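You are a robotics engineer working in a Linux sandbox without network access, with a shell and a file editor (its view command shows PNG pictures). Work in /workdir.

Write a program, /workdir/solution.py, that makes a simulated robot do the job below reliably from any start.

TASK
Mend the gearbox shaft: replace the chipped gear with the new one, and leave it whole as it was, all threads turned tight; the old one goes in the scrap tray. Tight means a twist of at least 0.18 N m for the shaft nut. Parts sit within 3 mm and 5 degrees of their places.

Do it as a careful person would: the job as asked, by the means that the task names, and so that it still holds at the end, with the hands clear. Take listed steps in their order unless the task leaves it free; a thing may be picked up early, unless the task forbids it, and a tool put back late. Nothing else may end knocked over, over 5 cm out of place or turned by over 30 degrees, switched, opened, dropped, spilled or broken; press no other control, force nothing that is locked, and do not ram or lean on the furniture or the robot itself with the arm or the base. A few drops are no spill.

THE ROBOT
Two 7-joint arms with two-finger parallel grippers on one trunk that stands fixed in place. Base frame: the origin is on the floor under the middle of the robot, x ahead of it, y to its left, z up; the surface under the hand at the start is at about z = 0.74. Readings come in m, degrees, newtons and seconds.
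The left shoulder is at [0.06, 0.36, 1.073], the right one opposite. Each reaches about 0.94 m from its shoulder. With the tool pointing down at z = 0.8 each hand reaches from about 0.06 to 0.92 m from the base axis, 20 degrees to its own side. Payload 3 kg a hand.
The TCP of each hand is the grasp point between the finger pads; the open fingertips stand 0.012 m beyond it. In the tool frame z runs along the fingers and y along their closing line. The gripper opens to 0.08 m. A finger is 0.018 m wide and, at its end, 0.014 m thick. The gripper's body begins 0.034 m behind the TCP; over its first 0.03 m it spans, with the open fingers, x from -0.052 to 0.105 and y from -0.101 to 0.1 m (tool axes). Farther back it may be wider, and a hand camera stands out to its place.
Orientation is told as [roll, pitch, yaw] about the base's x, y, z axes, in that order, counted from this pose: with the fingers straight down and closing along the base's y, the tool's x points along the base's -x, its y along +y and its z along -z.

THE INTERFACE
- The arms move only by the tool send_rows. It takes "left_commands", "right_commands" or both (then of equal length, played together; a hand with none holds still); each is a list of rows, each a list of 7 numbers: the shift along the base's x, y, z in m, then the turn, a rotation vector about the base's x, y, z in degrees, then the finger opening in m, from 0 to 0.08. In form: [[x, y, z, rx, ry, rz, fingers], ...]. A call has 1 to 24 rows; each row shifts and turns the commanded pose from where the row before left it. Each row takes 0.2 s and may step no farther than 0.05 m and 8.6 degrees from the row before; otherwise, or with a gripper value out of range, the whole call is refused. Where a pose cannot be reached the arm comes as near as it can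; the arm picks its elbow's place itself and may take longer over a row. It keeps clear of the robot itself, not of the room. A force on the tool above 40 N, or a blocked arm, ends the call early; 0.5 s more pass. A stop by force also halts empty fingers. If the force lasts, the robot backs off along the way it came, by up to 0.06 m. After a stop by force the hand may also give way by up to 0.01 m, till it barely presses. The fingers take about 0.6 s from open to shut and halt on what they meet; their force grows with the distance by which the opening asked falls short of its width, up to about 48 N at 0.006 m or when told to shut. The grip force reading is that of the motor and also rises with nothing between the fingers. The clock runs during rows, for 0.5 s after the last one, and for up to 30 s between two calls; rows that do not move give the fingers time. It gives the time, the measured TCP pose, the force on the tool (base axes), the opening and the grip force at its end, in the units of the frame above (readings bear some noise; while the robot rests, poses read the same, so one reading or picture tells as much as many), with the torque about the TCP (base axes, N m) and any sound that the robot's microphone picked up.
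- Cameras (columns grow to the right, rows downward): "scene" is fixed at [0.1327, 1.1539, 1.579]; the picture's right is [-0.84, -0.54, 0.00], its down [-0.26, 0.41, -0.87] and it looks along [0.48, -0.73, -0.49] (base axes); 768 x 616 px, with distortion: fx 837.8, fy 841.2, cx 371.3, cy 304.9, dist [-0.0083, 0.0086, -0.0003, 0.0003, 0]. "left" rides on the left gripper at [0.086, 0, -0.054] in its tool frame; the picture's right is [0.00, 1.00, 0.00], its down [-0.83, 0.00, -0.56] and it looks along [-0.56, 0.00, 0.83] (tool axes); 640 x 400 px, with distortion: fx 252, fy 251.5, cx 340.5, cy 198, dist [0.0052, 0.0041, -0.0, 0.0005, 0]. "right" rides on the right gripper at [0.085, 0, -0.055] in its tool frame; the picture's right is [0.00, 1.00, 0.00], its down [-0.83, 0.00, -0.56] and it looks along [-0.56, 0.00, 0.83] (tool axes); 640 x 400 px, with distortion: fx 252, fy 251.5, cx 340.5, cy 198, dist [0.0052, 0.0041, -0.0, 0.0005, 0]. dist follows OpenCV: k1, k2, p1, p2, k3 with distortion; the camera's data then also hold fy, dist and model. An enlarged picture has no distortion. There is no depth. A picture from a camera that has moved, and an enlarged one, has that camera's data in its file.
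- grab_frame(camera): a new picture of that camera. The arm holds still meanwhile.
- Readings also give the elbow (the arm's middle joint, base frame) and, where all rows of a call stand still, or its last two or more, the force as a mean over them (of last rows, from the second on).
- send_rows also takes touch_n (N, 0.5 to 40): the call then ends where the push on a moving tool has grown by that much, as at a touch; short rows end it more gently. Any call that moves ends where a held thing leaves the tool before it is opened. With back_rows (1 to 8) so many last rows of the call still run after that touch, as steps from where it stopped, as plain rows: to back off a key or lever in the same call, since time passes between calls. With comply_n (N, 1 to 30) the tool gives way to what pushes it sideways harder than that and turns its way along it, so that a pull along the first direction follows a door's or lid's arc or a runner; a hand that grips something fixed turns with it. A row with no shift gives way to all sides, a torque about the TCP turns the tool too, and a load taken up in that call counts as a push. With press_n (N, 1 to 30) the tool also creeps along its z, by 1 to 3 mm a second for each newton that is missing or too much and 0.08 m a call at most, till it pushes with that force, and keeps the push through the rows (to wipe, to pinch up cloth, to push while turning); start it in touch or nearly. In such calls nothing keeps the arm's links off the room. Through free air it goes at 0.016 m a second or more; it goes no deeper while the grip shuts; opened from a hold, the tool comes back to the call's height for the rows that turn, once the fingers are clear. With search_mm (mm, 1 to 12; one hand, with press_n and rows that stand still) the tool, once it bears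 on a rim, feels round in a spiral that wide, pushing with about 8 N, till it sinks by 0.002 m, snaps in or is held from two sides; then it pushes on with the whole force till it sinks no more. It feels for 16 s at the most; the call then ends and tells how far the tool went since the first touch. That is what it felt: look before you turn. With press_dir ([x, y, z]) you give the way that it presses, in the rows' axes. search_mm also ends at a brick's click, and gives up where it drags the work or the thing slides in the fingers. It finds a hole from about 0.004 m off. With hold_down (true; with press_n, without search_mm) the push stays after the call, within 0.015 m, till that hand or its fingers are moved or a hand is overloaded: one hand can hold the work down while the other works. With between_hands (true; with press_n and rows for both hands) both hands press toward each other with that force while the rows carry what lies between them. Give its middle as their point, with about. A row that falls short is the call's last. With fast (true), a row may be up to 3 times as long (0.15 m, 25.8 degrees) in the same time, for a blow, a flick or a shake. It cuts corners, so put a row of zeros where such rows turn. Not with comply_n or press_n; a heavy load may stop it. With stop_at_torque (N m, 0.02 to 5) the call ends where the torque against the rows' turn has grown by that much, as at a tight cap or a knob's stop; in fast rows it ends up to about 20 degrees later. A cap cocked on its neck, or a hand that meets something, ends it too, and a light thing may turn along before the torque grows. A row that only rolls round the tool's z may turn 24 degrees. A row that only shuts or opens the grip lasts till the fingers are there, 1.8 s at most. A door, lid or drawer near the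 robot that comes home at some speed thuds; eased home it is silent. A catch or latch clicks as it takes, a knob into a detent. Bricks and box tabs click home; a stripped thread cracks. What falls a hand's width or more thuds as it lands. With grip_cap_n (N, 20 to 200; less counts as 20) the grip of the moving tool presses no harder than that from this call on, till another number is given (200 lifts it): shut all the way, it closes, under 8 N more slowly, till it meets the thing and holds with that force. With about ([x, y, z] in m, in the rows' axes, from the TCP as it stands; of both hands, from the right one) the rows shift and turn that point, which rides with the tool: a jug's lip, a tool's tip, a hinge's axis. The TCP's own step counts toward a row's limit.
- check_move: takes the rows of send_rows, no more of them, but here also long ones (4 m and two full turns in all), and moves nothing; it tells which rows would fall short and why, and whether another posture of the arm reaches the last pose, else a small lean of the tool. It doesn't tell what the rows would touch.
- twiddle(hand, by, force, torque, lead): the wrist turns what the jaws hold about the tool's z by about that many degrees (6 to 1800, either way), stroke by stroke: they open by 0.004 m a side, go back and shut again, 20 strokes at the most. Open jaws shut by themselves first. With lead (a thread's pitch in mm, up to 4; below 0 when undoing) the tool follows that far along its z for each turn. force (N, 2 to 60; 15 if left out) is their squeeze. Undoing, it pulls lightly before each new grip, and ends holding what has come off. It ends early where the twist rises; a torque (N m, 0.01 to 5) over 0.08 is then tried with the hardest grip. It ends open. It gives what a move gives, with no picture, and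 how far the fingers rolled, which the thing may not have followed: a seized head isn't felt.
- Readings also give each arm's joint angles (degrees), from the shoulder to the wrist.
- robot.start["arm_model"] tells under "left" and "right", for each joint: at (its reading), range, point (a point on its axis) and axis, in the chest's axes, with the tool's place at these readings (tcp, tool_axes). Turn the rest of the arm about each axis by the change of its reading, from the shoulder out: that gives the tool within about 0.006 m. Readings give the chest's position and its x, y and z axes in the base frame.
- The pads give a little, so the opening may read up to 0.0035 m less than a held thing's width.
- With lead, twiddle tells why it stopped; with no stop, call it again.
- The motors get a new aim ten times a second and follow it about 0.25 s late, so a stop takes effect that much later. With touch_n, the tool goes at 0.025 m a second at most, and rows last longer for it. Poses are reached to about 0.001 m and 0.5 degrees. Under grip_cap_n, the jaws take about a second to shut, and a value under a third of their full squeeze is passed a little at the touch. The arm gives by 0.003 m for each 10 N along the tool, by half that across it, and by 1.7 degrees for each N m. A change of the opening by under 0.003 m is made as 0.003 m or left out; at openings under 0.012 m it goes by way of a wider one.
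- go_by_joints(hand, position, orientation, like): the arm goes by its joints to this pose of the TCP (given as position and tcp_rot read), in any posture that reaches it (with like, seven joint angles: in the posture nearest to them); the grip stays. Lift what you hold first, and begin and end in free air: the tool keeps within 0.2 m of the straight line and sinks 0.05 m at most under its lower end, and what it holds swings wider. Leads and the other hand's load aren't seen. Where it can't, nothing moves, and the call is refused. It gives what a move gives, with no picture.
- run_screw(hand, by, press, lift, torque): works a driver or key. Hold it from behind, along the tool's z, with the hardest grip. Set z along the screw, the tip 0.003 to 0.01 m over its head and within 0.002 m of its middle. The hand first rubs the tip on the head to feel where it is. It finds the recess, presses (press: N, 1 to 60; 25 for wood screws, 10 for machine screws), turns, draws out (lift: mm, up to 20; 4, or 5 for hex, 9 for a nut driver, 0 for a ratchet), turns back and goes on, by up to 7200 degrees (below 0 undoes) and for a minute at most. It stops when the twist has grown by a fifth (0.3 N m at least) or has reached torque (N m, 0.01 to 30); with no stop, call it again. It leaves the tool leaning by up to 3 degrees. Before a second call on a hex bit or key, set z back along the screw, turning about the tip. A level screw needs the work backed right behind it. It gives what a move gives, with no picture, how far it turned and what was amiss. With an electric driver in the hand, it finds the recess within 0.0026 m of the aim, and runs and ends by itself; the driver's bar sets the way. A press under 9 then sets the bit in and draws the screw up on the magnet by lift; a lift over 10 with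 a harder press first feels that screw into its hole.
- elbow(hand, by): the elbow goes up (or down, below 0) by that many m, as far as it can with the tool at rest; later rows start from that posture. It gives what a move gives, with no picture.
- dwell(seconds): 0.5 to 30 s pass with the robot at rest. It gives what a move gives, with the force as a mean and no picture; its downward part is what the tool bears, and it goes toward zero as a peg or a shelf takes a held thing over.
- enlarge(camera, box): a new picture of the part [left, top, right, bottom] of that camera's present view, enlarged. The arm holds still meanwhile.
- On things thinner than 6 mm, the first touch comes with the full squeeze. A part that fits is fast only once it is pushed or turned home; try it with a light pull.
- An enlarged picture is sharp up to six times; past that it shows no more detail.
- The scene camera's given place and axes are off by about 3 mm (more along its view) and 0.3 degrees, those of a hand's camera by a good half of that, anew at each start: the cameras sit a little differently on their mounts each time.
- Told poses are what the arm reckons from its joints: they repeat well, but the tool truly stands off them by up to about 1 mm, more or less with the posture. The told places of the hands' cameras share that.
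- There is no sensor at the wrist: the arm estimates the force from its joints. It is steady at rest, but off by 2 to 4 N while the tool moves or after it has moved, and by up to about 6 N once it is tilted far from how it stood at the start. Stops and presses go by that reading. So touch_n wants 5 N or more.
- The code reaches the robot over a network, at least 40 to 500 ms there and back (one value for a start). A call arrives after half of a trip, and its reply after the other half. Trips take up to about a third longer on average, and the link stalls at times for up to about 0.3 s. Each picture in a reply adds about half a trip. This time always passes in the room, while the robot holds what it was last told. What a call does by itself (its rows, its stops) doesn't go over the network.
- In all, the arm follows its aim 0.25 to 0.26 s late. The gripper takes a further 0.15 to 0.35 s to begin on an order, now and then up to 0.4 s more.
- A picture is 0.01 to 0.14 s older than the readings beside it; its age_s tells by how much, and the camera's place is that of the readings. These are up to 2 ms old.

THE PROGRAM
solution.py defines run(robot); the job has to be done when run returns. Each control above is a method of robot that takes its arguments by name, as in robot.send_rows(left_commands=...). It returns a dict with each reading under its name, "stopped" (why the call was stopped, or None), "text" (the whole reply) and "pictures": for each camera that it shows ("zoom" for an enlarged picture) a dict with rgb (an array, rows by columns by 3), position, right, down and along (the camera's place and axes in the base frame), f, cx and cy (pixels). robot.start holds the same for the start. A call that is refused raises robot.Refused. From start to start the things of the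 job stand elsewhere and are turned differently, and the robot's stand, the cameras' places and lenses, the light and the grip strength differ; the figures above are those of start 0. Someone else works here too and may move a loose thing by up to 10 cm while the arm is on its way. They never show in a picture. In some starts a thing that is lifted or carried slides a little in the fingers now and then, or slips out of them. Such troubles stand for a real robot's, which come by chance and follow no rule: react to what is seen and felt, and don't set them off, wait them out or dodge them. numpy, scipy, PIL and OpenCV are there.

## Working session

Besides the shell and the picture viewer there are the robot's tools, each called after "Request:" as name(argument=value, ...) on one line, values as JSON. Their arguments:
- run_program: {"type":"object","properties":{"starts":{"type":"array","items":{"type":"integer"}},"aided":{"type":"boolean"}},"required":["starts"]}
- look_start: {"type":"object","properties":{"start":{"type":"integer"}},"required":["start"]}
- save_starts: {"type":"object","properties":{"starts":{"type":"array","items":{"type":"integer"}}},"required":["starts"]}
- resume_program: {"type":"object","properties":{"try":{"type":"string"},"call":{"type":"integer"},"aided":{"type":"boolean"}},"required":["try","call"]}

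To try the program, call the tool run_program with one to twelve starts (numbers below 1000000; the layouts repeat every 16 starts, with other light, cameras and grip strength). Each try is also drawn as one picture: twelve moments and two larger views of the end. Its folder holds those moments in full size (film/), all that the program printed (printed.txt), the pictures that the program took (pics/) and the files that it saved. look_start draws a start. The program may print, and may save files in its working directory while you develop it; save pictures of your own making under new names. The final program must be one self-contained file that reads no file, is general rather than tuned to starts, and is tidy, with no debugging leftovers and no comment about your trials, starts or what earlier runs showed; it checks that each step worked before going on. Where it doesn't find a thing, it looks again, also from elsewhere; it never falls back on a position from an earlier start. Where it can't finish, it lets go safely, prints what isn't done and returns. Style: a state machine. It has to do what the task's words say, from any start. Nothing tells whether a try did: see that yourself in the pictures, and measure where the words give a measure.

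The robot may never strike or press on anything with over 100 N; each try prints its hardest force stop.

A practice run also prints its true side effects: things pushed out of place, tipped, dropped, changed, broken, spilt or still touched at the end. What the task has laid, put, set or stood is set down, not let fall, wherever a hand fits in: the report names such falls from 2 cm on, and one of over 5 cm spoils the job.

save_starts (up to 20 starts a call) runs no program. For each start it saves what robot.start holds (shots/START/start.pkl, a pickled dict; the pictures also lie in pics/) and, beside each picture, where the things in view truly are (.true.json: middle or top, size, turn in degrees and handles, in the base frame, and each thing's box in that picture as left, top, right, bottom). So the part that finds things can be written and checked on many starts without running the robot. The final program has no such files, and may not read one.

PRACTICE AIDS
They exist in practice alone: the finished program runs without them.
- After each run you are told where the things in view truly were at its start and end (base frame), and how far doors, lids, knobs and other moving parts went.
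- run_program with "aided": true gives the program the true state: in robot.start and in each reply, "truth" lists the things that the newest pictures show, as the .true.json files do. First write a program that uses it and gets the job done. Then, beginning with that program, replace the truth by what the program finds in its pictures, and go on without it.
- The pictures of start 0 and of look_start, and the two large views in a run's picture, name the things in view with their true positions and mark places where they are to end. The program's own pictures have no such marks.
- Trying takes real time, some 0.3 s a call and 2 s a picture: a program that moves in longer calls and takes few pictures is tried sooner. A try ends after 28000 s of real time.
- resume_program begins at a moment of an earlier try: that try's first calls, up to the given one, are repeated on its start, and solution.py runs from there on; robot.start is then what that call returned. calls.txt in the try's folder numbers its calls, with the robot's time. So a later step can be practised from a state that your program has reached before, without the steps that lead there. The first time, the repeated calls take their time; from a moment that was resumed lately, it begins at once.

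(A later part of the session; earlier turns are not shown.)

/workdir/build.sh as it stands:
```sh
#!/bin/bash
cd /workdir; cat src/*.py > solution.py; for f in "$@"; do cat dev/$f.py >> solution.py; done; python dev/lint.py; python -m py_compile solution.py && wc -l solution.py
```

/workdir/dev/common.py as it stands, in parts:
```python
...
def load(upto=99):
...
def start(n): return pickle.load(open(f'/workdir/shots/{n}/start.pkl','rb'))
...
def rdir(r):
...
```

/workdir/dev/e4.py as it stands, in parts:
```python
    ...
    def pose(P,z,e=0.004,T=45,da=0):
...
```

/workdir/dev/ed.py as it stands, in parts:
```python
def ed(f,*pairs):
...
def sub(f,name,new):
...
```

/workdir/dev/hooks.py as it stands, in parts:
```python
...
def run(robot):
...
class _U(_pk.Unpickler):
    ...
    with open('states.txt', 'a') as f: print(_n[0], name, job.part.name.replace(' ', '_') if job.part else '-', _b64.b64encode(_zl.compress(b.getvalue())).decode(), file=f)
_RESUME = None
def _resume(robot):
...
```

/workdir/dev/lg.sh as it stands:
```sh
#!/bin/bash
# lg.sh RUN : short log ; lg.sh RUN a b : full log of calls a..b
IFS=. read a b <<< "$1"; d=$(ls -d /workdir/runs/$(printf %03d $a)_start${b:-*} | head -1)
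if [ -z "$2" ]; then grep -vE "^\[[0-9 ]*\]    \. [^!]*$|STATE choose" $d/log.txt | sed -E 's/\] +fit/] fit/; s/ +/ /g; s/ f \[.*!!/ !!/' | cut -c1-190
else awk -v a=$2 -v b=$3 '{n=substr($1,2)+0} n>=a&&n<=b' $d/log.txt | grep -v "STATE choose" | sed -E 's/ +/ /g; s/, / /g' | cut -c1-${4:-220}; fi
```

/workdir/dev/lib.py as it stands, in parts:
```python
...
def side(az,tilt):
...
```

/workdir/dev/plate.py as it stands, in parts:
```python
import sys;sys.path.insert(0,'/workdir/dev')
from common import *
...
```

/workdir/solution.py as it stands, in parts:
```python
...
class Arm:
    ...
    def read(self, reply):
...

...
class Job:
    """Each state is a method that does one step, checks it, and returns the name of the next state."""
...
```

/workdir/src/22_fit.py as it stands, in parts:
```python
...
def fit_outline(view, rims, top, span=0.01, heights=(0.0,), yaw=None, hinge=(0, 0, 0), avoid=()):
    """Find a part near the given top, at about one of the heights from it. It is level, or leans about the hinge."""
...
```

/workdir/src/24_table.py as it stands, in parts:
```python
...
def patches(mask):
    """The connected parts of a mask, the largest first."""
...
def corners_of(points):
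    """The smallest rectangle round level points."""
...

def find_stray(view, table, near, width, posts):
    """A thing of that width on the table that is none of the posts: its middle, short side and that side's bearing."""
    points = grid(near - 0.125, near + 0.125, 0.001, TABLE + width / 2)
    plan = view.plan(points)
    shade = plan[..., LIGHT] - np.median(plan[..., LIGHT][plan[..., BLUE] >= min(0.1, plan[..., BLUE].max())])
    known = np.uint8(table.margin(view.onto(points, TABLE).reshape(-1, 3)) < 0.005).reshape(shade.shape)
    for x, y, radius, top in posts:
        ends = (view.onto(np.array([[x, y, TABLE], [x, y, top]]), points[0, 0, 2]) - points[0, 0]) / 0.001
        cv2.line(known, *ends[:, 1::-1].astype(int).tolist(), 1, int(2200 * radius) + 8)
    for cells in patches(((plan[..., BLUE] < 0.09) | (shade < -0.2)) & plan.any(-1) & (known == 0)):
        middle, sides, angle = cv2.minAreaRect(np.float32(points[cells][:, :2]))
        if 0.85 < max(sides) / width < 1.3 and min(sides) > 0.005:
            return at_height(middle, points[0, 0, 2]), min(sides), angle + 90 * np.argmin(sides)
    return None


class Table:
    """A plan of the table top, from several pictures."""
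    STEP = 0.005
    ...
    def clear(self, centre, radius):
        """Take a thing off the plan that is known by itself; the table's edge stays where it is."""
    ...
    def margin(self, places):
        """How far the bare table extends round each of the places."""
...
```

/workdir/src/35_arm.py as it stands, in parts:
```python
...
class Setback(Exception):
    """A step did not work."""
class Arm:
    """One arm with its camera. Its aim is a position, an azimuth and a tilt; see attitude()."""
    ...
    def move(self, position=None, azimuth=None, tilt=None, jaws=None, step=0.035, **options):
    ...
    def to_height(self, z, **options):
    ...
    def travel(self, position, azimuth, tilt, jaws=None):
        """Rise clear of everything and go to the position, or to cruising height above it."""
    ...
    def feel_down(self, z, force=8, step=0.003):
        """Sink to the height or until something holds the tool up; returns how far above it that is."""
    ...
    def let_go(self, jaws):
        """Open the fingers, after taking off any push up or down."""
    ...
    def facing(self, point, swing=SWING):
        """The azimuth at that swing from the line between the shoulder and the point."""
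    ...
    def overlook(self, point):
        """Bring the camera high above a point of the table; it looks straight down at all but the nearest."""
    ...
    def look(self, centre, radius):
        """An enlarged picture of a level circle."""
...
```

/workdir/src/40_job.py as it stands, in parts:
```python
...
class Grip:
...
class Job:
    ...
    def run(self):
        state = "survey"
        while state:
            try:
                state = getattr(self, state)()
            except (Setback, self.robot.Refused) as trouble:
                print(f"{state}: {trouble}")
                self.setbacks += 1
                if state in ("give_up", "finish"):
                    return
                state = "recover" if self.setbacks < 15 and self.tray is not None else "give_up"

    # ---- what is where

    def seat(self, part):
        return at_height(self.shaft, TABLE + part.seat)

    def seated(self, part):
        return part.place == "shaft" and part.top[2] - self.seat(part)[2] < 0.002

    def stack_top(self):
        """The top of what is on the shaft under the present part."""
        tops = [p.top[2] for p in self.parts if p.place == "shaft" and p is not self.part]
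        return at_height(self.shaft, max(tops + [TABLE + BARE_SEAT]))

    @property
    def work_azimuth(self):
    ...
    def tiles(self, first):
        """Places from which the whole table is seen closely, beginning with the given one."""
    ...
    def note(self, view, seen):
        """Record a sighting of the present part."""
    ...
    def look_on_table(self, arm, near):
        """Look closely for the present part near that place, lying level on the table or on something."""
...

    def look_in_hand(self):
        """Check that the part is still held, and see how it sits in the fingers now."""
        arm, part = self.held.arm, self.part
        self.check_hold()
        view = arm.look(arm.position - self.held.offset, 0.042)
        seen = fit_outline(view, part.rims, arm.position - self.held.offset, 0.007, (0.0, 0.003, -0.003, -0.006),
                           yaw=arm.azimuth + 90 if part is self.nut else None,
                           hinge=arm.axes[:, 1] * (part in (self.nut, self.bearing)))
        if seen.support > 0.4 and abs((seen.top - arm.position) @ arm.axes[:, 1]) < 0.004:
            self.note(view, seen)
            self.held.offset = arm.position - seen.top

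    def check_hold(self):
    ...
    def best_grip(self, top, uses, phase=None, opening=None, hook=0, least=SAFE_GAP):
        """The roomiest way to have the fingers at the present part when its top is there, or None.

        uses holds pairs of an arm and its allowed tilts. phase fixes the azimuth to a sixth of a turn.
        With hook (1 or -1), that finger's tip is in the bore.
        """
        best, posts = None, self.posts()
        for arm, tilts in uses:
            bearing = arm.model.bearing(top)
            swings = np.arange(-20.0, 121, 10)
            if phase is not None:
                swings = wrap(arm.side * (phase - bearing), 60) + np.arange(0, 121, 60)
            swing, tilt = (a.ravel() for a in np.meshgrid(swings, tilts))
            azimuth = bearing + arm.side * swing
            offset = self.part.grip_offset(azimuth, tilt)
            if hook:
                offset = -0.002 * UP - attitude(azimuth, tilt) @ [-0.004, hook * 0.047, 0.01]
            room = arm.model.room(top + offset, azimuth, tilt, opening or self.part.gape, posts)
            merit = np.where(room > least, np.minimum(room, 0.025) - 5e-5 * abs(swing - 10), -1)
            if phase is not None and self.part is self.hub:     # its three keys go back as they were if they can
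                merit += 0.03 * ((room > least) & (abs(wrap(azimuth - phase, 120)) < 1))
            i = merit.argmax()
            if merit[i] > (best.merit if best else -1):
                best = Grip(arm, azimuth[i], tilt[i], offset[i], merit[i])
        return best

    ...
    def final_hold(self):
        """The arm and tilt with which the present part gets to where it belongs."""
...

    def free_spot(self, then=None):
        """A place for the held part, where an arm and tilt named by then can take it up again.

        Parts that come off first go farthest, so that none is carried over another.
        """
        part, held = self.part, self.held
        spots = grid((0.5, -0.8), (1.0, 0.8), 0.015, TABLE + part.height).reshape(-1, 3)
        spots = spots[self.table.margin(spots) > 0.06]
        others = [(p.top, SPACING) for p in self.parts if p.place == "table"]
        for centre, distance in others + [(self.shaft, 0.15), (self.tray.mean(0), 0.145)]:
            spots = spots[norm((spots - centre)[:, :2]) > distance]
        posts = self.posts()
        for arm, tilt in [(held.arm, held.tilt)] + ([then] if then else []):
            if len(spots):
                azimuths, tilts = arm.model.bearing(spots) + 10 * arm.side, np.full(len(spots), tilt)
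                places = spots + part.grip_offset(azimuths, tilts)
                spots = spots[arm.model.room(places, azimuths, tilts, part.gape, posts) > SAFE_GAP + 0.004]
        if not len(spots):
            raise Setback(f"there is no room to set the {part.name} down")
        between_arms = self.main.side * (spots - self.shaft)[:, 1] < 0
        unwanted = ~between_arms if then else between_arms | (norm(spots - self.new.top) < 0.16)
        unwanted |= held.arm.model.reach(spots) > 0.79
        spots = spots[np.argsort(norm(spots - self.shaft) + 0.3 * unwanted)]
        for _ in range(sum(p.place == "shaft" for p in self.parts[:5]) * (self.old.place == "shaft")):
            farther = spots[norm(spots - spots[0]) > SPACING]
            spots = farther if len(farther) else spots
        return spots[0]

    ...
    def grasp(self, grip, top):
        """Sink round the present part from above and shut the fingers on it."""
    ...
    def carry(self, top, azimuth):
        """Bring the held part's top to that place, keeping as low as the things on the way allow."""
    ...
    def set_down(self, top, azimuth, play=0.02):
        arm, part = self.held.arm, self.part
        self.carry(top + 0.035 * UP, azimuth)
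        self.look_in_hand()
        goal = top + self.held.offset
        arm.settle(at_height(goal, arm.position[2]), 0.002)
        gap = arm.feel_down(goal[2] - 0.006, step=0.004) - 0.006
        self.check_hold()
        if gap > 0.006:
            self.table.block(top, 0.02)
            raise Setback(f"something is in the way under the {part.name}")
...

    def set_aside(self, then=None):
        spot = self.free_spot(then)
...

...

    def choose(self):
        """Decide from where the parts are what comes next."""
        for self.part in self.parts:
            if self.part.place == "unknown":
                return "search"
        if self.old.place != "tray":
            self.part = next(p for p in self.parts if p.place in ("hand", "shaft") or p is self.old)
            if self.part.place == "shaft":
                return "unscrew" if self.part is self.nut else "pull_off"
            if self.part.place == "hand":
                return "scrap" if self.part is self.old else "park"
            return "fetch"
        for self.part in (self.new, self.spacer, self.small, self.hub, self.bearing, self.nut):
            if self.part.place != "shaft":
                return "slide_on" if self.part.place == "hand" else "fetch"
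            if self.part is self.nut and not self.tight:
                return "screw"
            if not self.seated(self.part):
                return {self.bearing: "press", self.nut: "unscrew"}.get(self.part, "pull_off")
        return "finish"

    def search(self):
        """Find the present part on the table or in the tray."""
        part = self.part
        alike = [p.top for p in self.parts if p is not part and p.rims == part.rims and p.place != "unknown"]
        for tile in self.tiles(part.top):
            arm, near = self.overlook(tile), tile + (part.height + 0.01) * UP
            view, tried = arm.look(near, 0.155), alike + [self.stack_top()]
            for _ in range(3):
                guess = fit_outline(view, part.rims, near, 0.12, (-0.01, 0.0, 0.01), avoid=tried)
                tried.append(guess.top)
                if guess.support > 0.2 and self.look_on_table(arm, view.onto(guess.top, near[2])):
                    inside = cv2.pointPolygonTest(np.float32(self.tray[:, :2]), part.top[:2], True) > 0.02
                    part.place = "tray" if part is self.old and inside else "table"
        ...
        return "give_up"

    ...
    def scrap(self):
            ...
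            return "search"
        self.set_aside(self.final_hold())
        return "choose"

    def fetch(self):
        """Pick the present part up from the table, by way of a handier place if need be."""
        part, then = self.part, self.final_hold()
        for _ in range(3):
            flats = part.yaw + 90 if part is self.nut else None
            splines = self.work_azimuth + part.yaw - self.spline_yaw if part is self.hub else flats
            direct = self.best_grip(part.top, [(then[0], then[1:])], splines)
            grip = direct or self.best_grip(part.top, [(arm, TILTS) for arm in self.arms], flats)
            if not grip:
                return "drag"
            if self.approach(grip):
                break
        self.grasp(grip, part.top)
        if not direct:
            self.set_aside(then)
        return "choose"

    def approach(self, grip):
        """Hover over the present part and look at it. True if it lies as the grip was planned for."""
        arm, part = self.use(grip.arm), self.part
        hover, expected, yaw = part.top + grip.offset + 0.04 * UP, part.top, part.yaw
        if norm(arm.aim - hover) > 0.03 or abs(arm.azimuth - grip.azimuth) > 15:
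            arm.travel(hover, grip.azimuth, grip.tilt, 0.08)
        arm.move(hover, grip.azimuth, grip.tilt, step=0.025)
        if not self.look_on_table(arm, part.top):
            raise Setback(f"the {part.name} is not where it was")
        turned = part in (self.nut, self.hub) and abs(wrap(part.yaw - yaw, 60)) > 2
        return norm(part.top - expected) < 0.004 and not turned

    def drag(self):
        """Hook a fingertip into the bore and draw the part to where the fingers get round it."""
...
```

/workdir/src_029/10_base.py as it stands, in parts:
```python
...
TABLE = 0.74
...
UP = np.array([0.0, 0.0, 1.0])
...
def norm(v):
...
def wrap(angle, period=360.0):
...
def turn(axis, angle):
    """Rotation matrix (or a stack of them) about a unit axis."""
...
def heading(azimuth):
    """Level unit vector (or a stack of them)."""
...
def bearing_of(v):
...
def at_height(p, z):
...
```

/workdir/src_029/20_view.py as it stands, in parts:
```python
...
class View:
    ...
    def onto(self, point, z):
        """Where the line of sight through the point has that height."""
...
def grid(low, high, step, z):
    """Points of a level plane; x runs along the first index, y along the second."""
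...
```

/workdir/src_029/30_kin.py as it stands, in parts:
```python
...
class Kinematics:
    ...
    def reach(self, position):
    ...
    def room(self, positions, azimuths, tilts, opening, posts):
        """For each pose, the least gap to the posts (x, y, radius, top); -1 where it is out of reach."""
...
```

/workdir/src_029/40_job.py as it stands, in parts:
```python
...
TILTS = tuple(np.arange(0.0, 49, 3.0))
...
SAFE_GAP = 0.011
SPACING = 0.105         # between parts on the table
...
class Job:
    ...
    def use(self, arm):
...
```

```bash
cd /workdir && cat > src/15_parts.py <<'E'
# ------------------------------------------------------------------------------------- parts

RED, BRASS, BLUE, LIGHT, ANY = range(5)


@dataclass(frozen=True)
class Rim:
    """An edge that a part shows from above: outward across it a tone rises (1), falls (-1) or may do either."""
    radius: float
    tone: int
    sign: int
    below: float = 0.0      # under the part's top
    wall: float = 0.0       # depth of a wall of like tone under it: outer above 0, inner below 0
    hexagon: bool = False
    teeth: int = 0
    vague: bool = False     # its size changes with the light, so it tells the middle only


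@dataclass(eq=False)
class Part:
    name: str
    width: float            # between the jaws
    height: float
    seat: float             # of its top over the table when it is on the shaft
    tips: float             # of the fingertips over its foot when it is gripped
    looks: dict             # its rims in each of its level poses
    place: str = "shaft"    # or "hand", "table", "tray", "unknown"
    pose: str = "flat"      # or another of its looks, "leaning", "on edge"
    top: np.ndarray = None
    yaw: float = 0.0

    @property
    def rims(self):
        return self.looks.get(self.pose)

    @property
    def awry(self):
        return self.pose in ("leaning", "on edge", "upside down") and self.place != "tray"

    @property
    def stature(self):
        """The height of its top over the table in its present pose."""
        return {"on edge": self.width, "leaning": self.height + 0.005}.get(self.pose, self.height)

    @property
    def gape(self):
        return self.width + 0.02

    def grip_offset(self, azimuth, tilt):
        """From the middle of the part's top to the TCP."""
        depth = {"flat": self.height - self.tips, "on edge": self.width / 2 + 0.009}.get(self.pose, self.height - 0.002)
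        lean = np.radians(tilt)
        rise = 0.012 * np.cos(lean) + 0.009 * np.sin(lean) - depth
        return np.multiply.outer(rise, UP) - 0.006 * np.sin(lean)[..., None] * heading(azimuth)


BUSH = Rim(0.0131, BRASS, -1, vague=True)
RING = Rim(0.02465, BRASS, -1, 0.0005, 0.007)


def gear_rims(radius, teeth):
    """A gear's rims with its face up and with its cone up."""
    return [(BUSH, Rim(radius, ANY, 0, below, teeth=teeth)) for below in (0.0, 0.009)]


def make_parts():
    """The parts in the order in which they come off, and the new gear. The synchro ring rides on the small gear."""
    nut = (Rim(0.0132, LIGHT, 0, hexagon=True), Rim(0.015, LIGHT, 0, 0.0012, hexagon=True),
           Rim(0.00805, LIGHT, 0, hexagon=True))
    seal = Rim(0.02025, RED, -1), Rim(0.0152, RED, 1)
    hub = Rim(0.0257, LIGHT, -1, 0.001, -0.002), Rim(0.0126, LIGHT, 1, 0.003)
    spacer = Rim(0.016, LIGHT, 1, 0.0005, 0.013), Rim(0.0116, LIGHT, -1, 0.001, -0.012)
    (face, cone), (small_face, small_cone) = gear_rims(0.02972, 28), gear_rims(0.0262, 24)
    return [
        Part("shaft nut", 0.030, 0.013, 0.161, 0.0027, {"flat": nut}),
        Part("ball bearing", 0.047, 0.015, 0.147, 0.0045, {"flat": seal}),
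        Part("synchro hub", 0.059, 0.018, 0.135, 0.003, {"flat": hub}),
        Part("small gear", 0.053, 0.0222, 0.120, 0.002,
             {"flat": (BUSH, RING), "bare": small_cone, "upside down": small_face}),
        Part("spacer", 0.032, 0.014, 0.098, 0.002, {"flat": spacer}),
        Part("chipped gear", 0.060, 0.0223, 0.0837, 0.0066, {"flat": face, "cone up": cone}),
        Part("new gear", 0.060, 0.0223, 0.0837, 0.0066, {"flat": face, "upside down": cone}, "unknown"),
    ]


def make_ring(near):
    """The synchro ring as a part of its own, once it has fallen off its gear."""
    looks = {"flat": (RING, Rim(0.0195, BRASS, 1, 0.0005, -0.007))}
    return Part("synchro ring", 0.049, 0.0075, 0.120, 0.0012, looks, "unknown", top=near)


E
python - <<'E'
import sys;sys.path.insert(0,'/workdir/dev')
from ed import *
sub(24,'find_stray','''
def find_stray(view, table, near, width, posts):
    """The outline's corners of a thing of that width, on the table or in the tray, that is none of the posts."""
    points = grid(near - 0.13, near + 0.13, 0.001, TABLE + width / 2)
    plan = view.plan(points)
    blue = plan[..., BLUE] >= min(0.09, plan[..., BLUE].max())
    ground = blue & (plan[..., LIGHT] > np.median(plan[blue, LIGHT]) - 0.2) | (plan[..., RED] > 0.22)
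    known = np.uint8(table.margin(view.onto(points, TABLE).reshape(-1, 3)) < 0.005).reshape(blue.shape)
    for x, y, radius, top in posts:
        ends = (view.onto(np.array([[x, y, TABLE], [x, y, top]]), points[0, 0, 2]) - points[0, 0]) / 0.001
        cv2.line(known, *ends[:, 1::-1].astype(int).tolist(), 1, int(2200 * radius) + 8)
    for cells in patches(~ground & (known == 0)):
        corners = corners_of(points[cells])
        short, long = sorted(norm(np.diff(corners[:3], axis=0)))
        if 0.85 < long / width < 1.3 and short > 0.005 and abs(points[cells] - near)[:, :2].max() < 0.125:
            return corners
    return None
''')
sub(40,'look_in_hand','''
    def look_round(self, tile):
        """Look for the present part within a hand's length of that place, however it lies."""
        part, arm, near = self.part, self.overlook(tile), tile + (self.part.height + 0.01) * UP
        view = arm.look(near, 0.155)
        tried = [self.stack_top()] + [p.top for p in self.parts if p is not part and p.place != "unknown"]
        for rims in (3 * list(part.looks.values()))[:3]:
            guess = fit_outline(view, rims, near, 0.12, (-0.01, 0.0, 0.01), avoid=tried)
            tried.append(guess.top)
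            if guess.support > 0.2 and self.look_on_table(arm, view.onto(guess.top, near[2])):
                return True
        corners = find_stray(view, self.table, tile, part.width, self.posts())
        if corners is None:
            return False
        near = at_height(corners.mean(0), TABLE + part.height)
        arm = self.overlook(near)
        if self.look_on_table(arm, near):
            return True
        corners = find_stray(arm.look(near, 0.08), self.table, near, part.width, self.posts())
        if corners is not None:
            across = min(np.diff(corners, axis=0), key=norm)
            part.pose = "on edge" if norm(across) < (part.width + part.height) / 2 else "leaning"
            part.top, part.yaw = at_height(corners.mean(0), TABLE + part.stature), bearing_of(across) - 90
        return corners is not None

    def look_in_hand(self):
        """Check that the part is still held, and see how it sits in the fingers now."""
        arm, part = self.held.arm, self.part
        self.check_hold()
        view = arm.look(arm.position - self.held.offset, 0.042)
        seen = fit_outline(view, part.rims, arm.position - self.held.offset, 0.007, (0.0, 0.003, -0.003, -0.006),
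                           yaw=arm.azimuth + 90 if part is self.nut else None,
                           hinge=arm.axes[:, 1] * (part in (self.nut, self.bearing)))
        if seen.support > 0.4 and abs((seen.top - arm.position) @ arm.axes[:, 1]) < 0.004:
            self.note(view, seen)
            self.held.offset = arm.position - seen.top
''')
sub(40,'free_spot','''
    def free_spot(self, then, swing):
        """A place for the held part, where it can be taken up again with each arm and tilt listed in then.

        Parts that come off first go farthest, so that none is carried over another.
        """
        part, held = self.part, self.held
        spots = grid((0.5, -0.8), (1.0, 0.8), 0.015, TABLE + part.stature).reshape(-1, 3)
        spots = spots[self.table.margin(spots) > 0.06]
        others = [(p.top, SPACING) for p in self.parts if p.place == "table"]
        for centre, distance in others + [(self.shaft, 0.15), (self.tray.mean(0), 0.145)]:
            spots = spots[norm((spots - centre)[:, :2]) > distance]
        posts = self.posts()
        for arm, tilt in [(held.arm, held.tilt), *then]:
            if len(spots):
                azimuths, tilts = arm.facing(spots, swing), np.full(len(spots), tilt)
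                places = spots + part.grip_offset(azimuths, tilts)
                spots = spots[arm.model.room(places, azimuths, tilts, part.gape, posts) > SAFE_GAP + 0.004]
        if not len(spots):
            raise Setback(f"there is no room to set the {part.name} down")
        between_arms = self.main.side * (spots - self.shaft)[:, 1] < 0
        is_gear = part in (self.old, self.new)
        unwanted = ~between_arms if is_gear else between_arms | (norm(spots - self.new.top) < 0.16)
        unwanted |= held.arm.model.reach(spots) > 0.79
        spots = spots[np.argsort(norm(spots - self.shaft) + 0.3 * unwanted)]
        for _ in range((sum(p.place == "shaft" for p in self.parts) - 1) * (self.old.place == "shaft")):
            farther = spots[norm(spots - spots[0]) > SPACING]
            spots = farther if len(farther) else spots
        return spots[0]
''')
sub(40,'set_aside','''
    def set_aside(self, then=(), swing=Arm.SWING):
        spot = self.free_spot(then, swing)
        self.set_down(spot, self.held.arm.facing(spot, swing))
''')
sub(40,'choose','''
    def choose(self):
        """Decide from where the parts are what comes next."""
        if self.small.pose == "bare":
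            self.small.pose, self.small.looks["flat"] = "flat", self.small.looks.pop("bare")
            self.parts.insert(self.parts.index(self.small), make_ring(self.small.top))
        for self.part in self.parts:
            if self.part.place == "unknown":
                return "search"
            if self.part.awry:
                return "lay_flat" if self.held else "fetch"
        if self.old.place != "tray":
            self.part = next(p for p in self.parts if p.place in ("hand", "shaft") or p is self.old)
            if self.part.place == "shaft":
                return "unscrew" if self.part is self.nut else "pull_off"
            if self.part.place == "hand":
                return "scrap" if self.part is self.old else "park"
            return "fetch"
        for self.part in reversed(self.parts):
            if self.part.place in ("hand", "table"):
                return "slide_on" if self.held else "fetch"
            if self.part is self.nut and not self.tight:
                return "screw"
            if self.part.place == "shaft" and not self.seated(self.part):
                return {self.bearing: "press", self.nut: "unscrew"}.get(self.part, "pull_off")
        return "finish"
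''')
sub(40,'search','''
    def search(self):
        """Find the present part on the table or in the tray."""
        part = self.part
        if not any(self.look_round(tile) for tile in self.tiles(part.top)):
            print(f"the {part.name} is not to be found")
            return "give_up"
        inside = cv2.pointPolygonTest(np.float32(self.tray[:, :2]), part.top[:2], True) > 0.02
        part.place = "tray" if part is self.old and inside else "table"
        self.table.clear(part.top, 0.045)
        return "choose"
''')
sub(40,'fetch','''
    def fetch(self):
        """Pick the present part up from the table, by way of a handier place if need be."""
        part, (arm, tilt) = self.part, self.final_hold()
        for _ in range(3):
            period = 180 if not part.rims else 60 * (part is self.nut)
            flats = (part.yaw + 90, period) if period else None
            splines = (self.work_azimuth + part.yaw - self.spline_yaw, 60) if part is self.hub else flats
            direct = not part.awry and self.best_grip(part.top, [(arm, [tilt])], splines)
            grip = direct or self.best_grip(part.top, [(a, TILTS) for a in self.arms], flats)
            if not grip:
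                return "drag"
            if self.approach(grip):
                break
        self.grasp(grip, part.top)
        if not direct and not part.awry:
            self.set_aside([(arm, tilt)])
        return "choose"
''')
sub(40,'approach','''
    def approach(self, grip):
        """Hover over the present part and look at it. True if it lies as the grip was planned for."""
        arm, part, expected = self.use(grip.arm), self.part, copy.copy(self.part)
        hover = part.top + grip.offset + (0.04 + 0.02 * part.awry) * UP
        if norm(arm.aim - hover) > 0.03 or abs(arm.azimuth - grip.azimuth) > 15:
            arm.travel(hover, grip.azimuth, grip.tilt, 0.08)
        arm.move(hover, grip.azimuth, grip.tilt, step=0.025)
        if part.rims and not self.look_on_table(arm, part.top):
            raise Setback(f"the {part.name} is not where it was")
        turned = part in (self.nut, self.hub) and abs(wrap(part.yaw - expected.yaw, 60)) > 2
        return norm(part.top - expected.top) < 0.004 and part.pose == expected.pose and not turned
''')
ed(40,'''        uses holds pairs of an arm and its allowed tilts. phase fixes the azimuth to a sixth of a turn.''',
'''        uses holds pairs of an arm and its allowed tilts. phase is an azimuth to keep to, and its period.''',
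'''                swings = wrap(arm.side * (phase - bearing), 60) + np.arange(0, 121, 60)
''','''                swings = np.arange((arm.side * (phase[0] - bearing) + 30) % phase[1] - 30, 150, phase[1])
''',
'''abs(swing - 10), -1)''','''abs(swing - arm.SWING), -1)''',
'''abs(wrap(azimuth - phase, 120))''','''abs(wrap(azimuth - phase[0], 120))''',
'''        self.set_aside(self.final_hold())''','''        self.set_aside([self.final_hold()])''',
'''        self.carry(top + 0.035 * UP, azimuth)
        self.look_in_hand()
''','''        self.carry(top + 0.035 * UP, azimuth)
        if part.rims:
            self.look_in_hand()
''',
'''        self.setbacks += 1
        return "fetch"
''','''        self.setbacks += 1
        return "search"

    def lay_flat(self):
        """Set the held part down in the open and tip it, a quarter turn at a time, onto its proper side."""
        arm, part = self.held.arm, self.part
        self.set_aside([(arm, tilt) for tilt in TIPPING], 90)
        for tilt in {"upside down": TIPPING[1:], "on edge": TIPPING[2:]}.get(part.pose, ()):
            self.grasp(Grip(arm, arm.azimuth, TIPPING[0], part.grip_offset(arm.azimuth, TIPPING[0])), part.top)
            arm.to_height(TABLE + 0.045, step=0.01)
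            arm.move(at_height(part.top, arm.aim[2]), tilt=tilt)
            arm.feel_down(TABLE + (part.width / 2 - 0.003 if tilt == TIPPING[1] else 0.016))
            arm.let_go(part.gape)
            part.place, part.pose, part.top = "table", "on edge", at_height(part.top, TABLE + part.width)
            self.held = None
            arm.to_height(TABLE + 0.1, step=0.015)
        self.setbacks += 1
        return "search"
''',
'''            try:
                state = getattr(self, state)()
''','''            try:
                state = getattr(self, state)()
''')
E
cat dev/lint.py; ./build.sh hooks
```

```text
import ast,glob,builtins,symtable
src=''.join(open(f).read() for f in sorted(glob.glob('/workdir/src/*.py')));T=ast.parse(src);D={};attrs=set()
for n in ast.walk(T):
    if isinstance(n,ast.FunctionDef):D.setdefault(n.name,[]).append(n)
    if isinstance(n,ast.Attribute) and isinstance(n.ctx,ast.Store):attrs.add(n.attr)
    if isinstance(n,ast.ClassDef):
        for b in n.body:
            for t in ast.walk(b) if isinstance(b,(ast.Assign,ast.AnnAssign)) else ():
                if isinstance(t,ast.Name):attrs.add(t.id)
used=set()
for n in ast.walk(T):
    if isinstance(n,ast.Name) and isinstance(n.ctx,ast.Load):used.add(n.id)
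    if isinstance(n,ast.Constant) and isinstance(n.value,str):used.add(n.value)
    if isinstance(n,ast.Attribute) and isinstance(n.ctx,ast.Load):
        used.add(n.attr)
        if ast.unparse(n.value) in('self','arm','part','grip','held','view','self.part','self.held','self.main','nut','self.table') and n.attr not in attrs|set(D):print('no attr',n.lineno,ast.unparse(n))
    if isinstance(n,ast.Call):
        name=getattr(n.func,'attr',getattr(n.func,'id',None))
        if name in D and not ast.unparse(n.func).startswith(('np.','cv2.','ndimage.')) and not any(isinstance(a,ast.Starred) for a in n.args):
            def ok(f):
                A=[a.arg for a in f.args.args if a.arg!='self'];K=[k.arg for k in n.keywords if k.arg]
                return (len(n.args)<=len(A) or f.args.vararg) and all(k in A[len(n.args):] or f.args.kwarg for k in K) and all(a in K for a in A[len(n.args):len(A)-len(f.args.defaults)])
            if not any(map(ok,D[name])):print('arity',n.lineno,ast.unparse(n))
S=symtable.symtable(src,'s','exec');G={s.get_name() for s in S.get_symbols() if s.is_assigned() or s.is_imported()}|set(dir(builtins))
def walk(t):
    for s in t.get_symbols():
        if s.is_global() and s.get_name() not in G:print('undefined',t.get_name(),s.get_name())
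    for c in t.get_children():walk(c)
walk(S)
un=[k for k in list(D)+list(attrs)+list(G-set(dir(builtins))) if k not in used and k!='__init__']
if un:print('unused',un)
for i,l in enumerate(src.split('\n')):
    if len(l)>120:print('long',i+1,len(l))
unused ['STATES']
long 746 123
long 1191 125
1403 solution.py
```

```bash
cd /workdir && python - <<'E'
import sys;sys.path.insert(0,'/workdir/dev')
from ed import *
ed(40,'''% phase[1] - 30, 150, phase[1])
''','''% phase[1] - 30, 290, phase[1])[:3]
''')
s=open('dev/hooks.py').read()
s=s[:s.index('_RESUME = None')]+'''_RESUME = []
def _load(robot, line):
    n, name, _, blob = line.split()
    u = _U(_io.BytesIO(_zl.decompress(_b64.b64decode(blob)))); u.robot = robot
    return int(n), name, u.load()
def _resume(robot):
    (n, name, old), act = min(((_load(robot, l), act) for l, act in _RESUME), key=lambda o: sum(norm(a.position - robot.start[a.hand + '_position']) + norm(a.model.zero - robot.start['arm_model'][a.hand]['at']) * 0 if 'arm_model' in robot.start else norm(a.position - robot.start[a.hand + '_position']) for a in o[0][2]['arms']))
    _n[0] = n
    init = Arm.__init__; Arm.__init__ = lambda *a: None
    job = Job(robot); Arm.__init__ = init
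    job.__dict__.update(old); fresh = {p.name: p for p in make_parts() + [make_ring(None)]}
    if len(job.parts) > 7: fresh['small gear'].looks['flat'] = fresh['small gear'].looks.pop('bare')
    for p in job.parts:
        for k, v in fresh[p.name].__dict__.items():
            if k not in p.__dict__ or k in ('width', 'height', 'seat', 'tips', 'looks'): setattr(p, k, v)
    if job.plate is None: job.plate = np.array([at_height(job.shaft[:2] + d, .748) for d in ((-.049, -.059), (.049, -.059), (.049, .059), (-.049, .059))])
    for a in job.arms:
        a.read(robot.start)
        if not hasattr(a, 'home'): a.home = at_height(a.model.shoulder + 0.58 * heading(18.0 * a.side), TABLE + 0.36); a.lens.gain = 1.0
    box = dict(job=job, name=name); exec(act, globals(), box)
    Job.survey = lambda self: box['name']
    job.run()
def stop_at(state, part=None):
    f = getattr(Job, state)
    setattr(Job, state, lambda self: None if part is None or part in self.part.name else f(self))
'''
open('dev/hooks.py','w').write(s)
open('dev/rs.py','w').write('''# rs.py RUN : list ; rs.py [+devfile] RUN:CALL[:code] ...
import sys,subprocess;sys.path.insert(0,'/workdir/dev')
from common import *
A=sys.argv[1:]
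if ':' not in A[-1]:
    for r in A:print(r,';'.join(' '.join(l.split()[:3]) for l in open(rdir(r)+'/states.txt')))
    sys.exit()
subprocess.run(['/workdir/build.sh','hooks']+[a[1:] for a in A if a[0]=='+'])
for a in A:
    if a[0]=='+':continue
    r,c,*act=a.split(':',2);l=[l for l in open(rdir(r)+'/states.txt') if l.startswith(c+' ')][0].strip()
    open('/workdir/solution.py','a').write(f'_RESUME.append(({l!r}, {"".join(act)!r}))\\n');print(os.path.basename(rdir(r)),*l.split()[:3])
''')
E
python dev/rs.py 29.6 29.15; python dev/rs.py '29.6:202:stop_at("fetch","small")' '29.15:127:job.part.pose="upside down";name="choose";stop_at("pull_off")'
```

```text
29.6 15 sight -;24 search new_gear;35 unscrew shaft_nut;86 park shaft_nut;93 pull_off ball_bearing;101 park ball_bearing;107 pull_off synchro_hub;115 park synchro_hub;121 pull_off small_gear;126 park small_gear;132 pull_off spacer;138 park spacer;144 pull_off chipped_gear;150 scrap chipped_gear;155 fetch chipped_gear;164 scrap chipped_gear;173 search chipped_gear;176 fetch new_gear;184 slide_on new_gear;192 fetch spacer;199 slide_on spacer;200 recover spacer;202 search spacer;237 give_up spacer;237 finish spacer
29.15 15 sight -;24 search new_gear;27 unscrew shaft_nut;78 park shaft_nut;85 pull_off ball_bearing;93 park ball_bearing;99 pull_off synchro_hub;106 park synchro_hub;111 pull_off small_gear;117 park small_gear;123 pull_off spacer;128 park spacer;133 pull_off chipped_gear;138 scrap chipped_gear;144 fetch chipped_gear;154 scrap chipped_gear;163 search chipped_gear;166 fetch new_gear;174 slide_on new_gear;182 fetch spacer;188 slide_on spacer;196 fetch small_gear;202 slide_on small_gear;210 fetch synchro_hub;217 slide_on synchro_hub;224 fetch ball_bearing;230 slide_on ball_bearing;237 press ball_bearing;242 fetch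 shaft_nut;249 slide_on shaft_nut;257 screw shaft_nut;308 finish shaft_nut
unused ['STATES']
long 746 123
long 1191 125
1413 solution.py
029_start6 202 search spacerTraceback (most recent call last):
  File "/workdir/dev/rs.py", line 11, in <module>
    r,c,*act=a.split(':',2);l=[l for l in open(rdir(r)+'/states.txt') if l.startswith(c+' ')][0].strip()
                              ~~~~~~~~~~~~~~~~~~~~~~~~~~~~~~~~~~~~~~~~~~~~~~~~~~~~~~~~~~~~~~~^^^
IndexError: list index out of range
```

```bash
cd /workdir && python dev/rs.py '29.6:202:stop_at("fetch","small")' '29.15:117:job.part.pose="upside down";name="choose";stop_at("pull_off")' '29.15:174:job.part.pose="upside down";name="choose";stop_at("fetch","spacer")'
```

```text
unused ['STATES']
long 746 123
long 1191 125
1413 solution.py
029_start6 202 search spacer
029_start15 117 park small_gear
029_start15 174 slide_on new_gear
```

Request:
resume_program(try="029_start6", call=202, aided=true)

```text
start 6: the program ran to its end; ended at 565 s after 58 calls; force stops 0; side effects: none; picture: runs/030_start6/film.png
truly, at the start (base frame, m): large gear middle [0.77, 0.17, 0.778], turned -90.0 degrees; synchro hub middle [0.77, 0.17, 0.795], turned -90.0 degrees; brass synchro ring middle [0.77, 0.17, 0.805], turned -90.0 degrees; new gear middle [0.621, 0.06, 0.751], turned -43.0 degrees; black spacer middle [0.77, 0.17, 0.831], turned -90.0 degrees; small gear middle [0.77, 0.17, 0.849], turned -90.0 degrees; brass synchro ring middle [0.77, 0.17, 0.856], turned -90.0 degrees; synchro hub middle [0.77, 0.17, 0.866], turned -90.0 degrees; ball bearing middle [0.77, 0.17, 0.88], turned -90.0 degrees; shaft nut middle [0.77, 0.17, 0.895], turned -90.0 degrees; chipped gear middle [0.77,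 0.17, 0.813], turned -90.0 degrees; scrap tray top [0.82, -0.13, 0.744], turned -90.0 degrees
truly, at the end (base frame, m): large gear middle [0.77, 0.17, 0.778], turned -90.0 degrees; synchro hub middle [0.77, 0.17, 0.795], turned -90.0 degrees; brass synchro ring middle [0.77, 0.17, 0.805], turned -90.0 degrees; new gear middle [0.77, 0.17, 0.813], turned -40.0 degrees; black spacer middle [0.77, 0.17, 0.831], turned -37.0 degrees; small gear middle [0.785, 0.551, 0.751], turned -60.0 degrees; brass synchro ring middle [0.785, 0.551, 0.758], turned -60.0 degrees; synchro hub middle [0.68, 0.581, 0.749], turned -55.0 degrees; ball bearing middle [0.725, 0.461, 0.747], turned -66.0 degrees; shaft nut middle [0.62, 0.491, 0.746], turned 54.0 degrees; chipped gear middle [0.819, -0.128, 0.755], turned -87.0 degrees; scrap tray top [0.82, -0.13, 0.744], turned -90.0 degrees; leaflet middle [0.95, 0.448, 0.873], turned -90.0 degrees; scrap tray middle [0.82, -0.13, 0.755], turned -90.0 degrees; top left locker door middle [0.804, -0.651, 1.357], turned to 0.0 degrees (shut 0.0, open 105.0)
truly, parts that move: top left locker door turns from 0 (shut) to 105 (open) degrees: 0 at the start, 0 to 0 on the way, 0 at the end
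calls 260 sim 565 real 118
```

Request:
resume_program(try="029_start15", call=117, aided=true)

```text
start 15: the program ran to its end; ended at 369 s after 64 calls; force stops 0; side effects: none; picture: runs/031_start15/film.png
truly, at the start (base frame, m): large gear middle [0.77, 0.17, 0.778], turned -90.0 degrees; synchro hub middle [0.77, 0.17, 0.795], turned -90.0 degrees; brass synchro ring middle [0.77, 0.17, 0.805], turned -90.0 degrees; new gear middle [0.825, 0.054, 0.751], turned -41.0 degrees; black spacer middle [0.77, 0.17, 0.831], turned -90.0 degrees; small gear middle [0.77, 0.17, 0.849], turned -90.0 degrees; synchro hub middle [0.77, 0.17, 0.866], turned -90.0 degrees; ball bearing middle [0.77, 0.17, 0.88], turned -90.0 degrees; shaft nut middle [0.77, 0.17, 0.895], turned -90.0 degrees; chipped gear middle [0.77, 0.17, 0.813], turned -90.0 degrees; scrap tray top [0.82, -0.13, 0.744], turned -90.0 degrees
truly, at the end (base frame, m): large gear middle [0.77, 0.17, 0.778], turned -90.0 degrees; synchro hub middle [0.77, 0.17, 0.795], turned -90.0 degrees; brass synchro ring middle [0.77, 0.17, 0.805], turned -90.0 degrees; new gear middle [0.825, 0.054, 0.751], turned -41.0 degrees; black spacer middle [0.77, 0.17, 0.831], turned -90.0 degrees; small gear middle [0.604, 0.304, 0.755], turned -50.0 degrees; brass synchro ring middle [0.608, 0.354, 0.744], turned -13.0 degrees; synchro hub middle [0.799, 0.549, 0.749], turned -60.0 degrees; ball bearing middle [0.681, 0.385, 0.747], turned -72.0 degrees; shaft nut middle [0.771, 0.445, 0.746], turned 47.0 degrees; chipped gear middle [0.77, 0.17, 0.813], turned -90.0 degrees; scrap tray top [0.82, -0.13, 0.744], turned -90.0 degrees; top left locker door middle [0.804, -0.651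, 1.357], turned to 0.0 degrees (shut 0.0, open 105.0); leaflet middle [0.986, 0.333, 0.873], turned -87.0 degrees
truly, parts that move: top left locker door turns from 0 (shut) to 105 (open) degrees: 0 at the start, 0 to 0 on the way, 0 at the end
lay_flat: the small gear is not in the fingers
calls 181 sim 368 real 159
```

```bash
cd /workdir && dev/lg.sh 30.6 | cut -c1-150 | head -34; dev/lg.sh 31.15 | cut -c1-150; ls runs/031_start15/pics/*.png | wc -l
```

```text
[202 0] STATE search spacer
[204 450] fit #1 spacer [0.7726 0.1402 0.7655] moved [ 22. -75.3 1.5] yaw 0.0 lean 0.0 sup 0.29/0.04 ERR [ 30.6 -121.8 -7.5] yaw 13.0 tilt 90
[205 450] fit #2 spacer [0.7729 0.1395 0.7695] moved [ 0.3 -0.4 5.5] yaw 0.0 lean 0.0 sup 0.34/0.21 ERR [ 30.9 -122.5 -3.5] yaw 13.0 tilt 90
[205 450] fit #2 spacer [0.7393 0.2671 0.7464] moved [-11.3 51.6 -17.6] yaw 0.0 lean 0.0 sup 0.12/0.09 ERR [ -2.7 5.1 -26.6] yaw 13.0 tilt 90
[205 450] fit #2 spacer [0.8613 0.2476 0.7632] moved [110.7 32.1 -0.8] yaw 0.0 lean 0.0 sup 0.11/0.00 ERR [119.3 -14.4 -9.8] yaw 13.0 tilt 90
[207 456] fit #3 spacer [0.7399 0.2651 0.7528] moved [-1. 3.5 -1.2] yaw 0.0 lean 0.0 sup 0.12/0.09 ERR [ -2.1 3.1 -20.2] yaw 13.0 tilt 90
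[208 456] STATE fetch spacer
[208 456] STATE drag spacer
[211 467] . l 21 d [ 0. 0. -61.] 0.0 p [0.7292 0.3058 0.7864] !! stopped in row 21 (left hand): the force on the tool changed by as much as was asked;
[212 468] . l 3 d [ 0. 0. -7.3] 0.0 p [0.7282 0.3057 0.786 ] !! stopped in row 3 (left hand): the force on the tool changed by as much as was asked; t
[215 475] STATE search spacer
[217 477] fit #5 spacer [0.882 0.2818 0.7632] moved [107.5 -36.6 -0.8] yaw 0.0 lean 0.0 sup 0.28/0.14 ERR [144. 20.8 -11.8] yaw 13.0 tilt 90
[218 477] fit #6 spacer [0.8892 0.2832 0.7541] moved [ 7.4 1.3 -9.9] yaw 0.0 lean 0.0 sup 0.37/0.23 ERR [151.2 22.2 -20.9] yaw 13.0 tilt 90
[218 477] fit #6 spacer [0.9003 0.373 0.7293] moved [125.8 54.6 -34.7] yaw 0.0 lean 0.0 sup 0.21/0.20 ERR [162.3 112. -45.7] yaw 13.0 tilt 90
[219 477] fit #7 spacer [0.8943 0.3717 0.7617] moved [ 4. 2.5 -2.3] yaw 0.0 lean 0.0 sup 0.26/0.21 ERR [156.3 110.7 -13.3] yaw 13.0 tilt 90
[219 477] fit #7 spacer [0.7351 0.2515 0.7288] moved [-39.5 -66.9 -35.2] yaw 0.0 lean 0.0 sup 0.16/0.09 ERR [ -2.9 -9.5 -46.2] yaw 13.0 tilt 90
[221 483] fit #8 spacer [0.7337 0.2403 0.7534] moved [ -4.2 -19.4 -0.6] yaw 0.0 lean 0.0 sup 0.14/0.07 ERR [ -4.3 -20.7 -21.6] yaw 13.0 tilt 90
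[222 483] STATE fetch spacer
[222 483] STATE drag spacer
[225 494] . l 21 d [ 0. 0. -61.] 0.0 p [0.7263 0.3054 0.7858] !! stopped in row 21 (left hand): the force on the tool changed by as much as was asked;
[226 496] . l 3 d [ 0. 0. -6.5] 0.0 p [0.7259 0.3057 0.7858] !! stopped in row 3 (left hand): the force on the tool changed by as much as was asked; t
[229 503] STATE search spacer
[231 505] fit #10 spacer [0.8809 0.2826 0.7676] moved [108.9 -35.7 3.6] yaw 0.0 lean 0.0 sup 0.23/0.09 ERR [141.9 21.6 -7.4] yaw 13.0 tilt 90
[232 505] fit #11 spacer [0.8888 0.2836 0.7561] moved [ 7. 1.4 -7.9] yaw 0.0 lean 0.0 sup 0.39/0.25 ERR [149.8 22.6 -18.9] yaw 13.0 tilt 90
[232 505] fit #11 spacer [0.7387 0.2578 0.7745] moved [-33.3 -60.6 10.5] yaw 0.0 lean 0.0 sup 0.12/0.09 ERR [-0.3 -3.2 -0.5] yaw 13.0 tilt 90
[232 505] fit #11 spacer [0.9005 0.3731 0.7302] moved [128.6 54.8 -33.8] yaw 0.0 lean 0.0 sup 0.23/0.21 ERR [161.5 112.1 -44.8] yaw 13.0 tilt 90
[233 505] fit #12 spacer [0.8918 0.3717 0.7703] moved [1.2 2.4 6.3] yaw 0.0 lean 0.0 sup 0.29/0.27 ERR [152.8 110.7 -4.7] yaw 13.0 tilt 90
[235 511] fit #13 spacer [0.7366 0.2644 0.7532] moved [-1.6 4.6 -0.8] yaw 0.0 lean 0.0 sup 0.13/0.11 ERR [ -2.4 3.4 -21.8] yaw 13.0 tilt 90
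[236 511] STATE fetch spacer
[236 511] STATE drag spacer
[239 522] . l 21 d [ -0. 0. -61.] 0.0 p [0.7261 0.306 0.7858] !! stopped in row 21 (left hand): the force on the tool changed by as much as was asked;
[240 524] . l 3 d [ 0. 0. -6.5] 0.0 p [0.7261 0.3058 0.7857] !! stopped in row 3 (left hand): the force on the tool changed by as much as was asked; t
[243 531] STATE search spacer
[245 532] fit #15 spacer [0.7395 0.2816 0.7515] moved [-32.2 -35.8 -12.5] yaw 0.0 lean 0.0 sup 0.62/0.55 ERR [-0.5 -1.4 -2.5] yaw -84.0 tilt 0
[117 0] STATE lay_flat small gear
[119 239] fit #1 small gear [0.6054 0.3117 0.8001] moved [0.2 1.2 3.7] yaw 1.9 lean 0.0 sup 0.71/0.41 ERR [0.4 1.7 4.1] yaw 0.0 tilt 0
[120 243] . l 12 d [ 0. 0. -44.7] 0.0 p [0.6048 0.3065 0.7577] !! stopped in row 11 (left hand): the force on the tool changed by as much as was asked
[121 244] . l 3 d [ 0. 0. -10.4] 0.0 p [0.6049 0.3065 0.7577] !! stopped in row 2 (left hand): the force on the tool changed by as much as was asked; 
[131 266] . l 8 d [ 0. 0. -21.5] 0.0 p [0.6046 0.3105 0.7722] !! stopped in row 6 (left hand): the force on the tool changed by as much as was asked; 
[132 267] . l 3 d [ 0. 0. -8.7] 0.0 p [0.6048 0.3106 0.7722] !! stopped in row 2 (left hand): the force on the tool changed by as much as was asked; t
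[137 279] SETBACK the small gear is not in the fingers
[137 279] STATE recover small gear
[139 285] STATE search small gear
[141 288] fit #2 small gear [0.6158 0.3506 0.7817] moved [10.8 45.4 9.5] yaw 0.0 lean 0.0 sup 0.31/0.05 ERR [ 7.8 -2.4 19.7] yaw -13.0 tilt 180
[142 288] fit #3 small gear [0.6159 0.3502 0.7828] moved [ 3.8 -1.8 10.6] yaw 0.0 lean 0.0 sup 0.62/0.23 ERR [ 7.9 -2.8 20.8] yaw -13.0 tilt 180
[142 288] fit #3 small gear [0.6135 0.3511 0.7765] moved [ 1.4 -0.9 4.3] yaw 5.6 lean 0.0 sup 0.62/0.23 ERR [ 5.5 -1.9 14.5] yaw -13.0 tilt 180
[142 288] fit #3 small gear [0.6069 0.3535 0.7597] moved [ -5.2 1.5 -12.5] yaw 7.5 lean 0.0 sup 0.87/0.73 ERR [-1.1 0.5 -2.3] yaw -13.0 tilt 180
[142 288] STATE fetch small gear
[145 294] fit #4 small gear [0.6054 0.3518 0.758 ] moved [-2.4 -1.3 -4.2] yaw 0.0 lean 0.0 sup 0.58/0.18 ERR [-2.6 -1.2 -4. ] yaw -13.0 tilt 180
[145 294] fit #4 small gear [0.6097 0.354 0.764 ] moved [1.9 0.9 1.8] yaw 1.9 lean 0.0 sup 0.64/0.32 ERR [1.7 1. 2. ] yaw -13.0 tilt 180
[145 294] fit #4 small gear [0.608 0.3532 0.7616] moved [ 0.2 0.1 -0.6] yaw 7.5 lean 0.0 sup 0.86/0.73 ERR [ 0. 0.2 -0.4] yaw -13.0 tilt 180
[149 302] STATE lay_flat small gear
[151 307] fit #5 small gear [0.6044 0.3111 0.798 ] moved [0.5 1.1 0.9] yaw 3.8 lean 0.0 sup 0.88/0.84 ERR [-0.6 0.1 -0. ] yaw 42.0 tilt 180
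[152 310] . l 11 d [ 0. 0. -41.9] 0.0 p [0.6046 0.3101 0.7532] !! stopped in row 11 (left hand): the force on the tool changed by as much as was asked
[153 312] . l 2 d [ 0. 0. -6.1] 0.0 p [0.6046 0.3101 0.7533] !! stopped in row 2 (left hand): the force on the tool changed by as much as was asked; t
[163 336] . l 8 d [ 0. 0. -21.5] 0.0 p [0.6042 0.3105 0.7703] !! stopped in row 7 (left hand): the force on the tool changed by as much as was asked; 
[164 337] . l 3 d [-0. 0. -6.8] 0.0 p [0.6042 0.3107 0.7702] !! stopped in row 3 (left hand): the force on the tool changed by as much as was asked; t
[172 357] . l 10 d [ 0. 0. -29.] 0.0 p [0.6048 0.3104 0.7595] !! stopped in row 10 (left hand): the force on the tool changed by as much as was asked;
[174 360] STATE search small gear
[177 365] fit #6 small gear [0.6098 0.3031 0.781 ] moved [ 4.8 -6.9 8.8] yaw 0.0 lean 0.0 sup 0.29/0.00 ERR [ 5.8 -0.9 9. ] yaw -50.0 tilt 9
[178 365] fit #7 small gear [0.6103 0.3028 0.7819] moved [ 4.1 -0.3 9.7] yaw 0.0 lean 0.0 sup 0.34/0.07 ERR [ 6.3 -1.2 9.9] yaw -50.0 tilt 9
[178 365] fit #7 small gear [0.6075 0.3029 0.7756] moved [ 1.3 -0.1 3.4] yaw 1.9 lean 0.0 sup 0.47/0.25 ERR [ 3.5 -1.1 3.6] yaw -50.0 tilt 9
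[178 365] fit #7 small gear [0.6111 0.3029 0.784 ] moved [ 4.9 -0.2 11.8] yaw 11.2 lean 0.0 sup 0.38/0.20 ERR [ 7.1 -1.1 12. ] yaw -50.0 tilt 9
[178 365] STATE search synchro ring
[180 368] fit #8 synchro ring [0.6091 0.3531 0.7509] moved [ 1.5 50.2 -6.6] yaw 0.0 lean 0.0 sup 0.42/0.38 
[181 368] fit #9 synchro ring [0.6085 0.3535 0.7523] moved [-3.1 1.3 -5.2] yaw 0.0 lean 0.0 sup 0.46/0.41 
9
```

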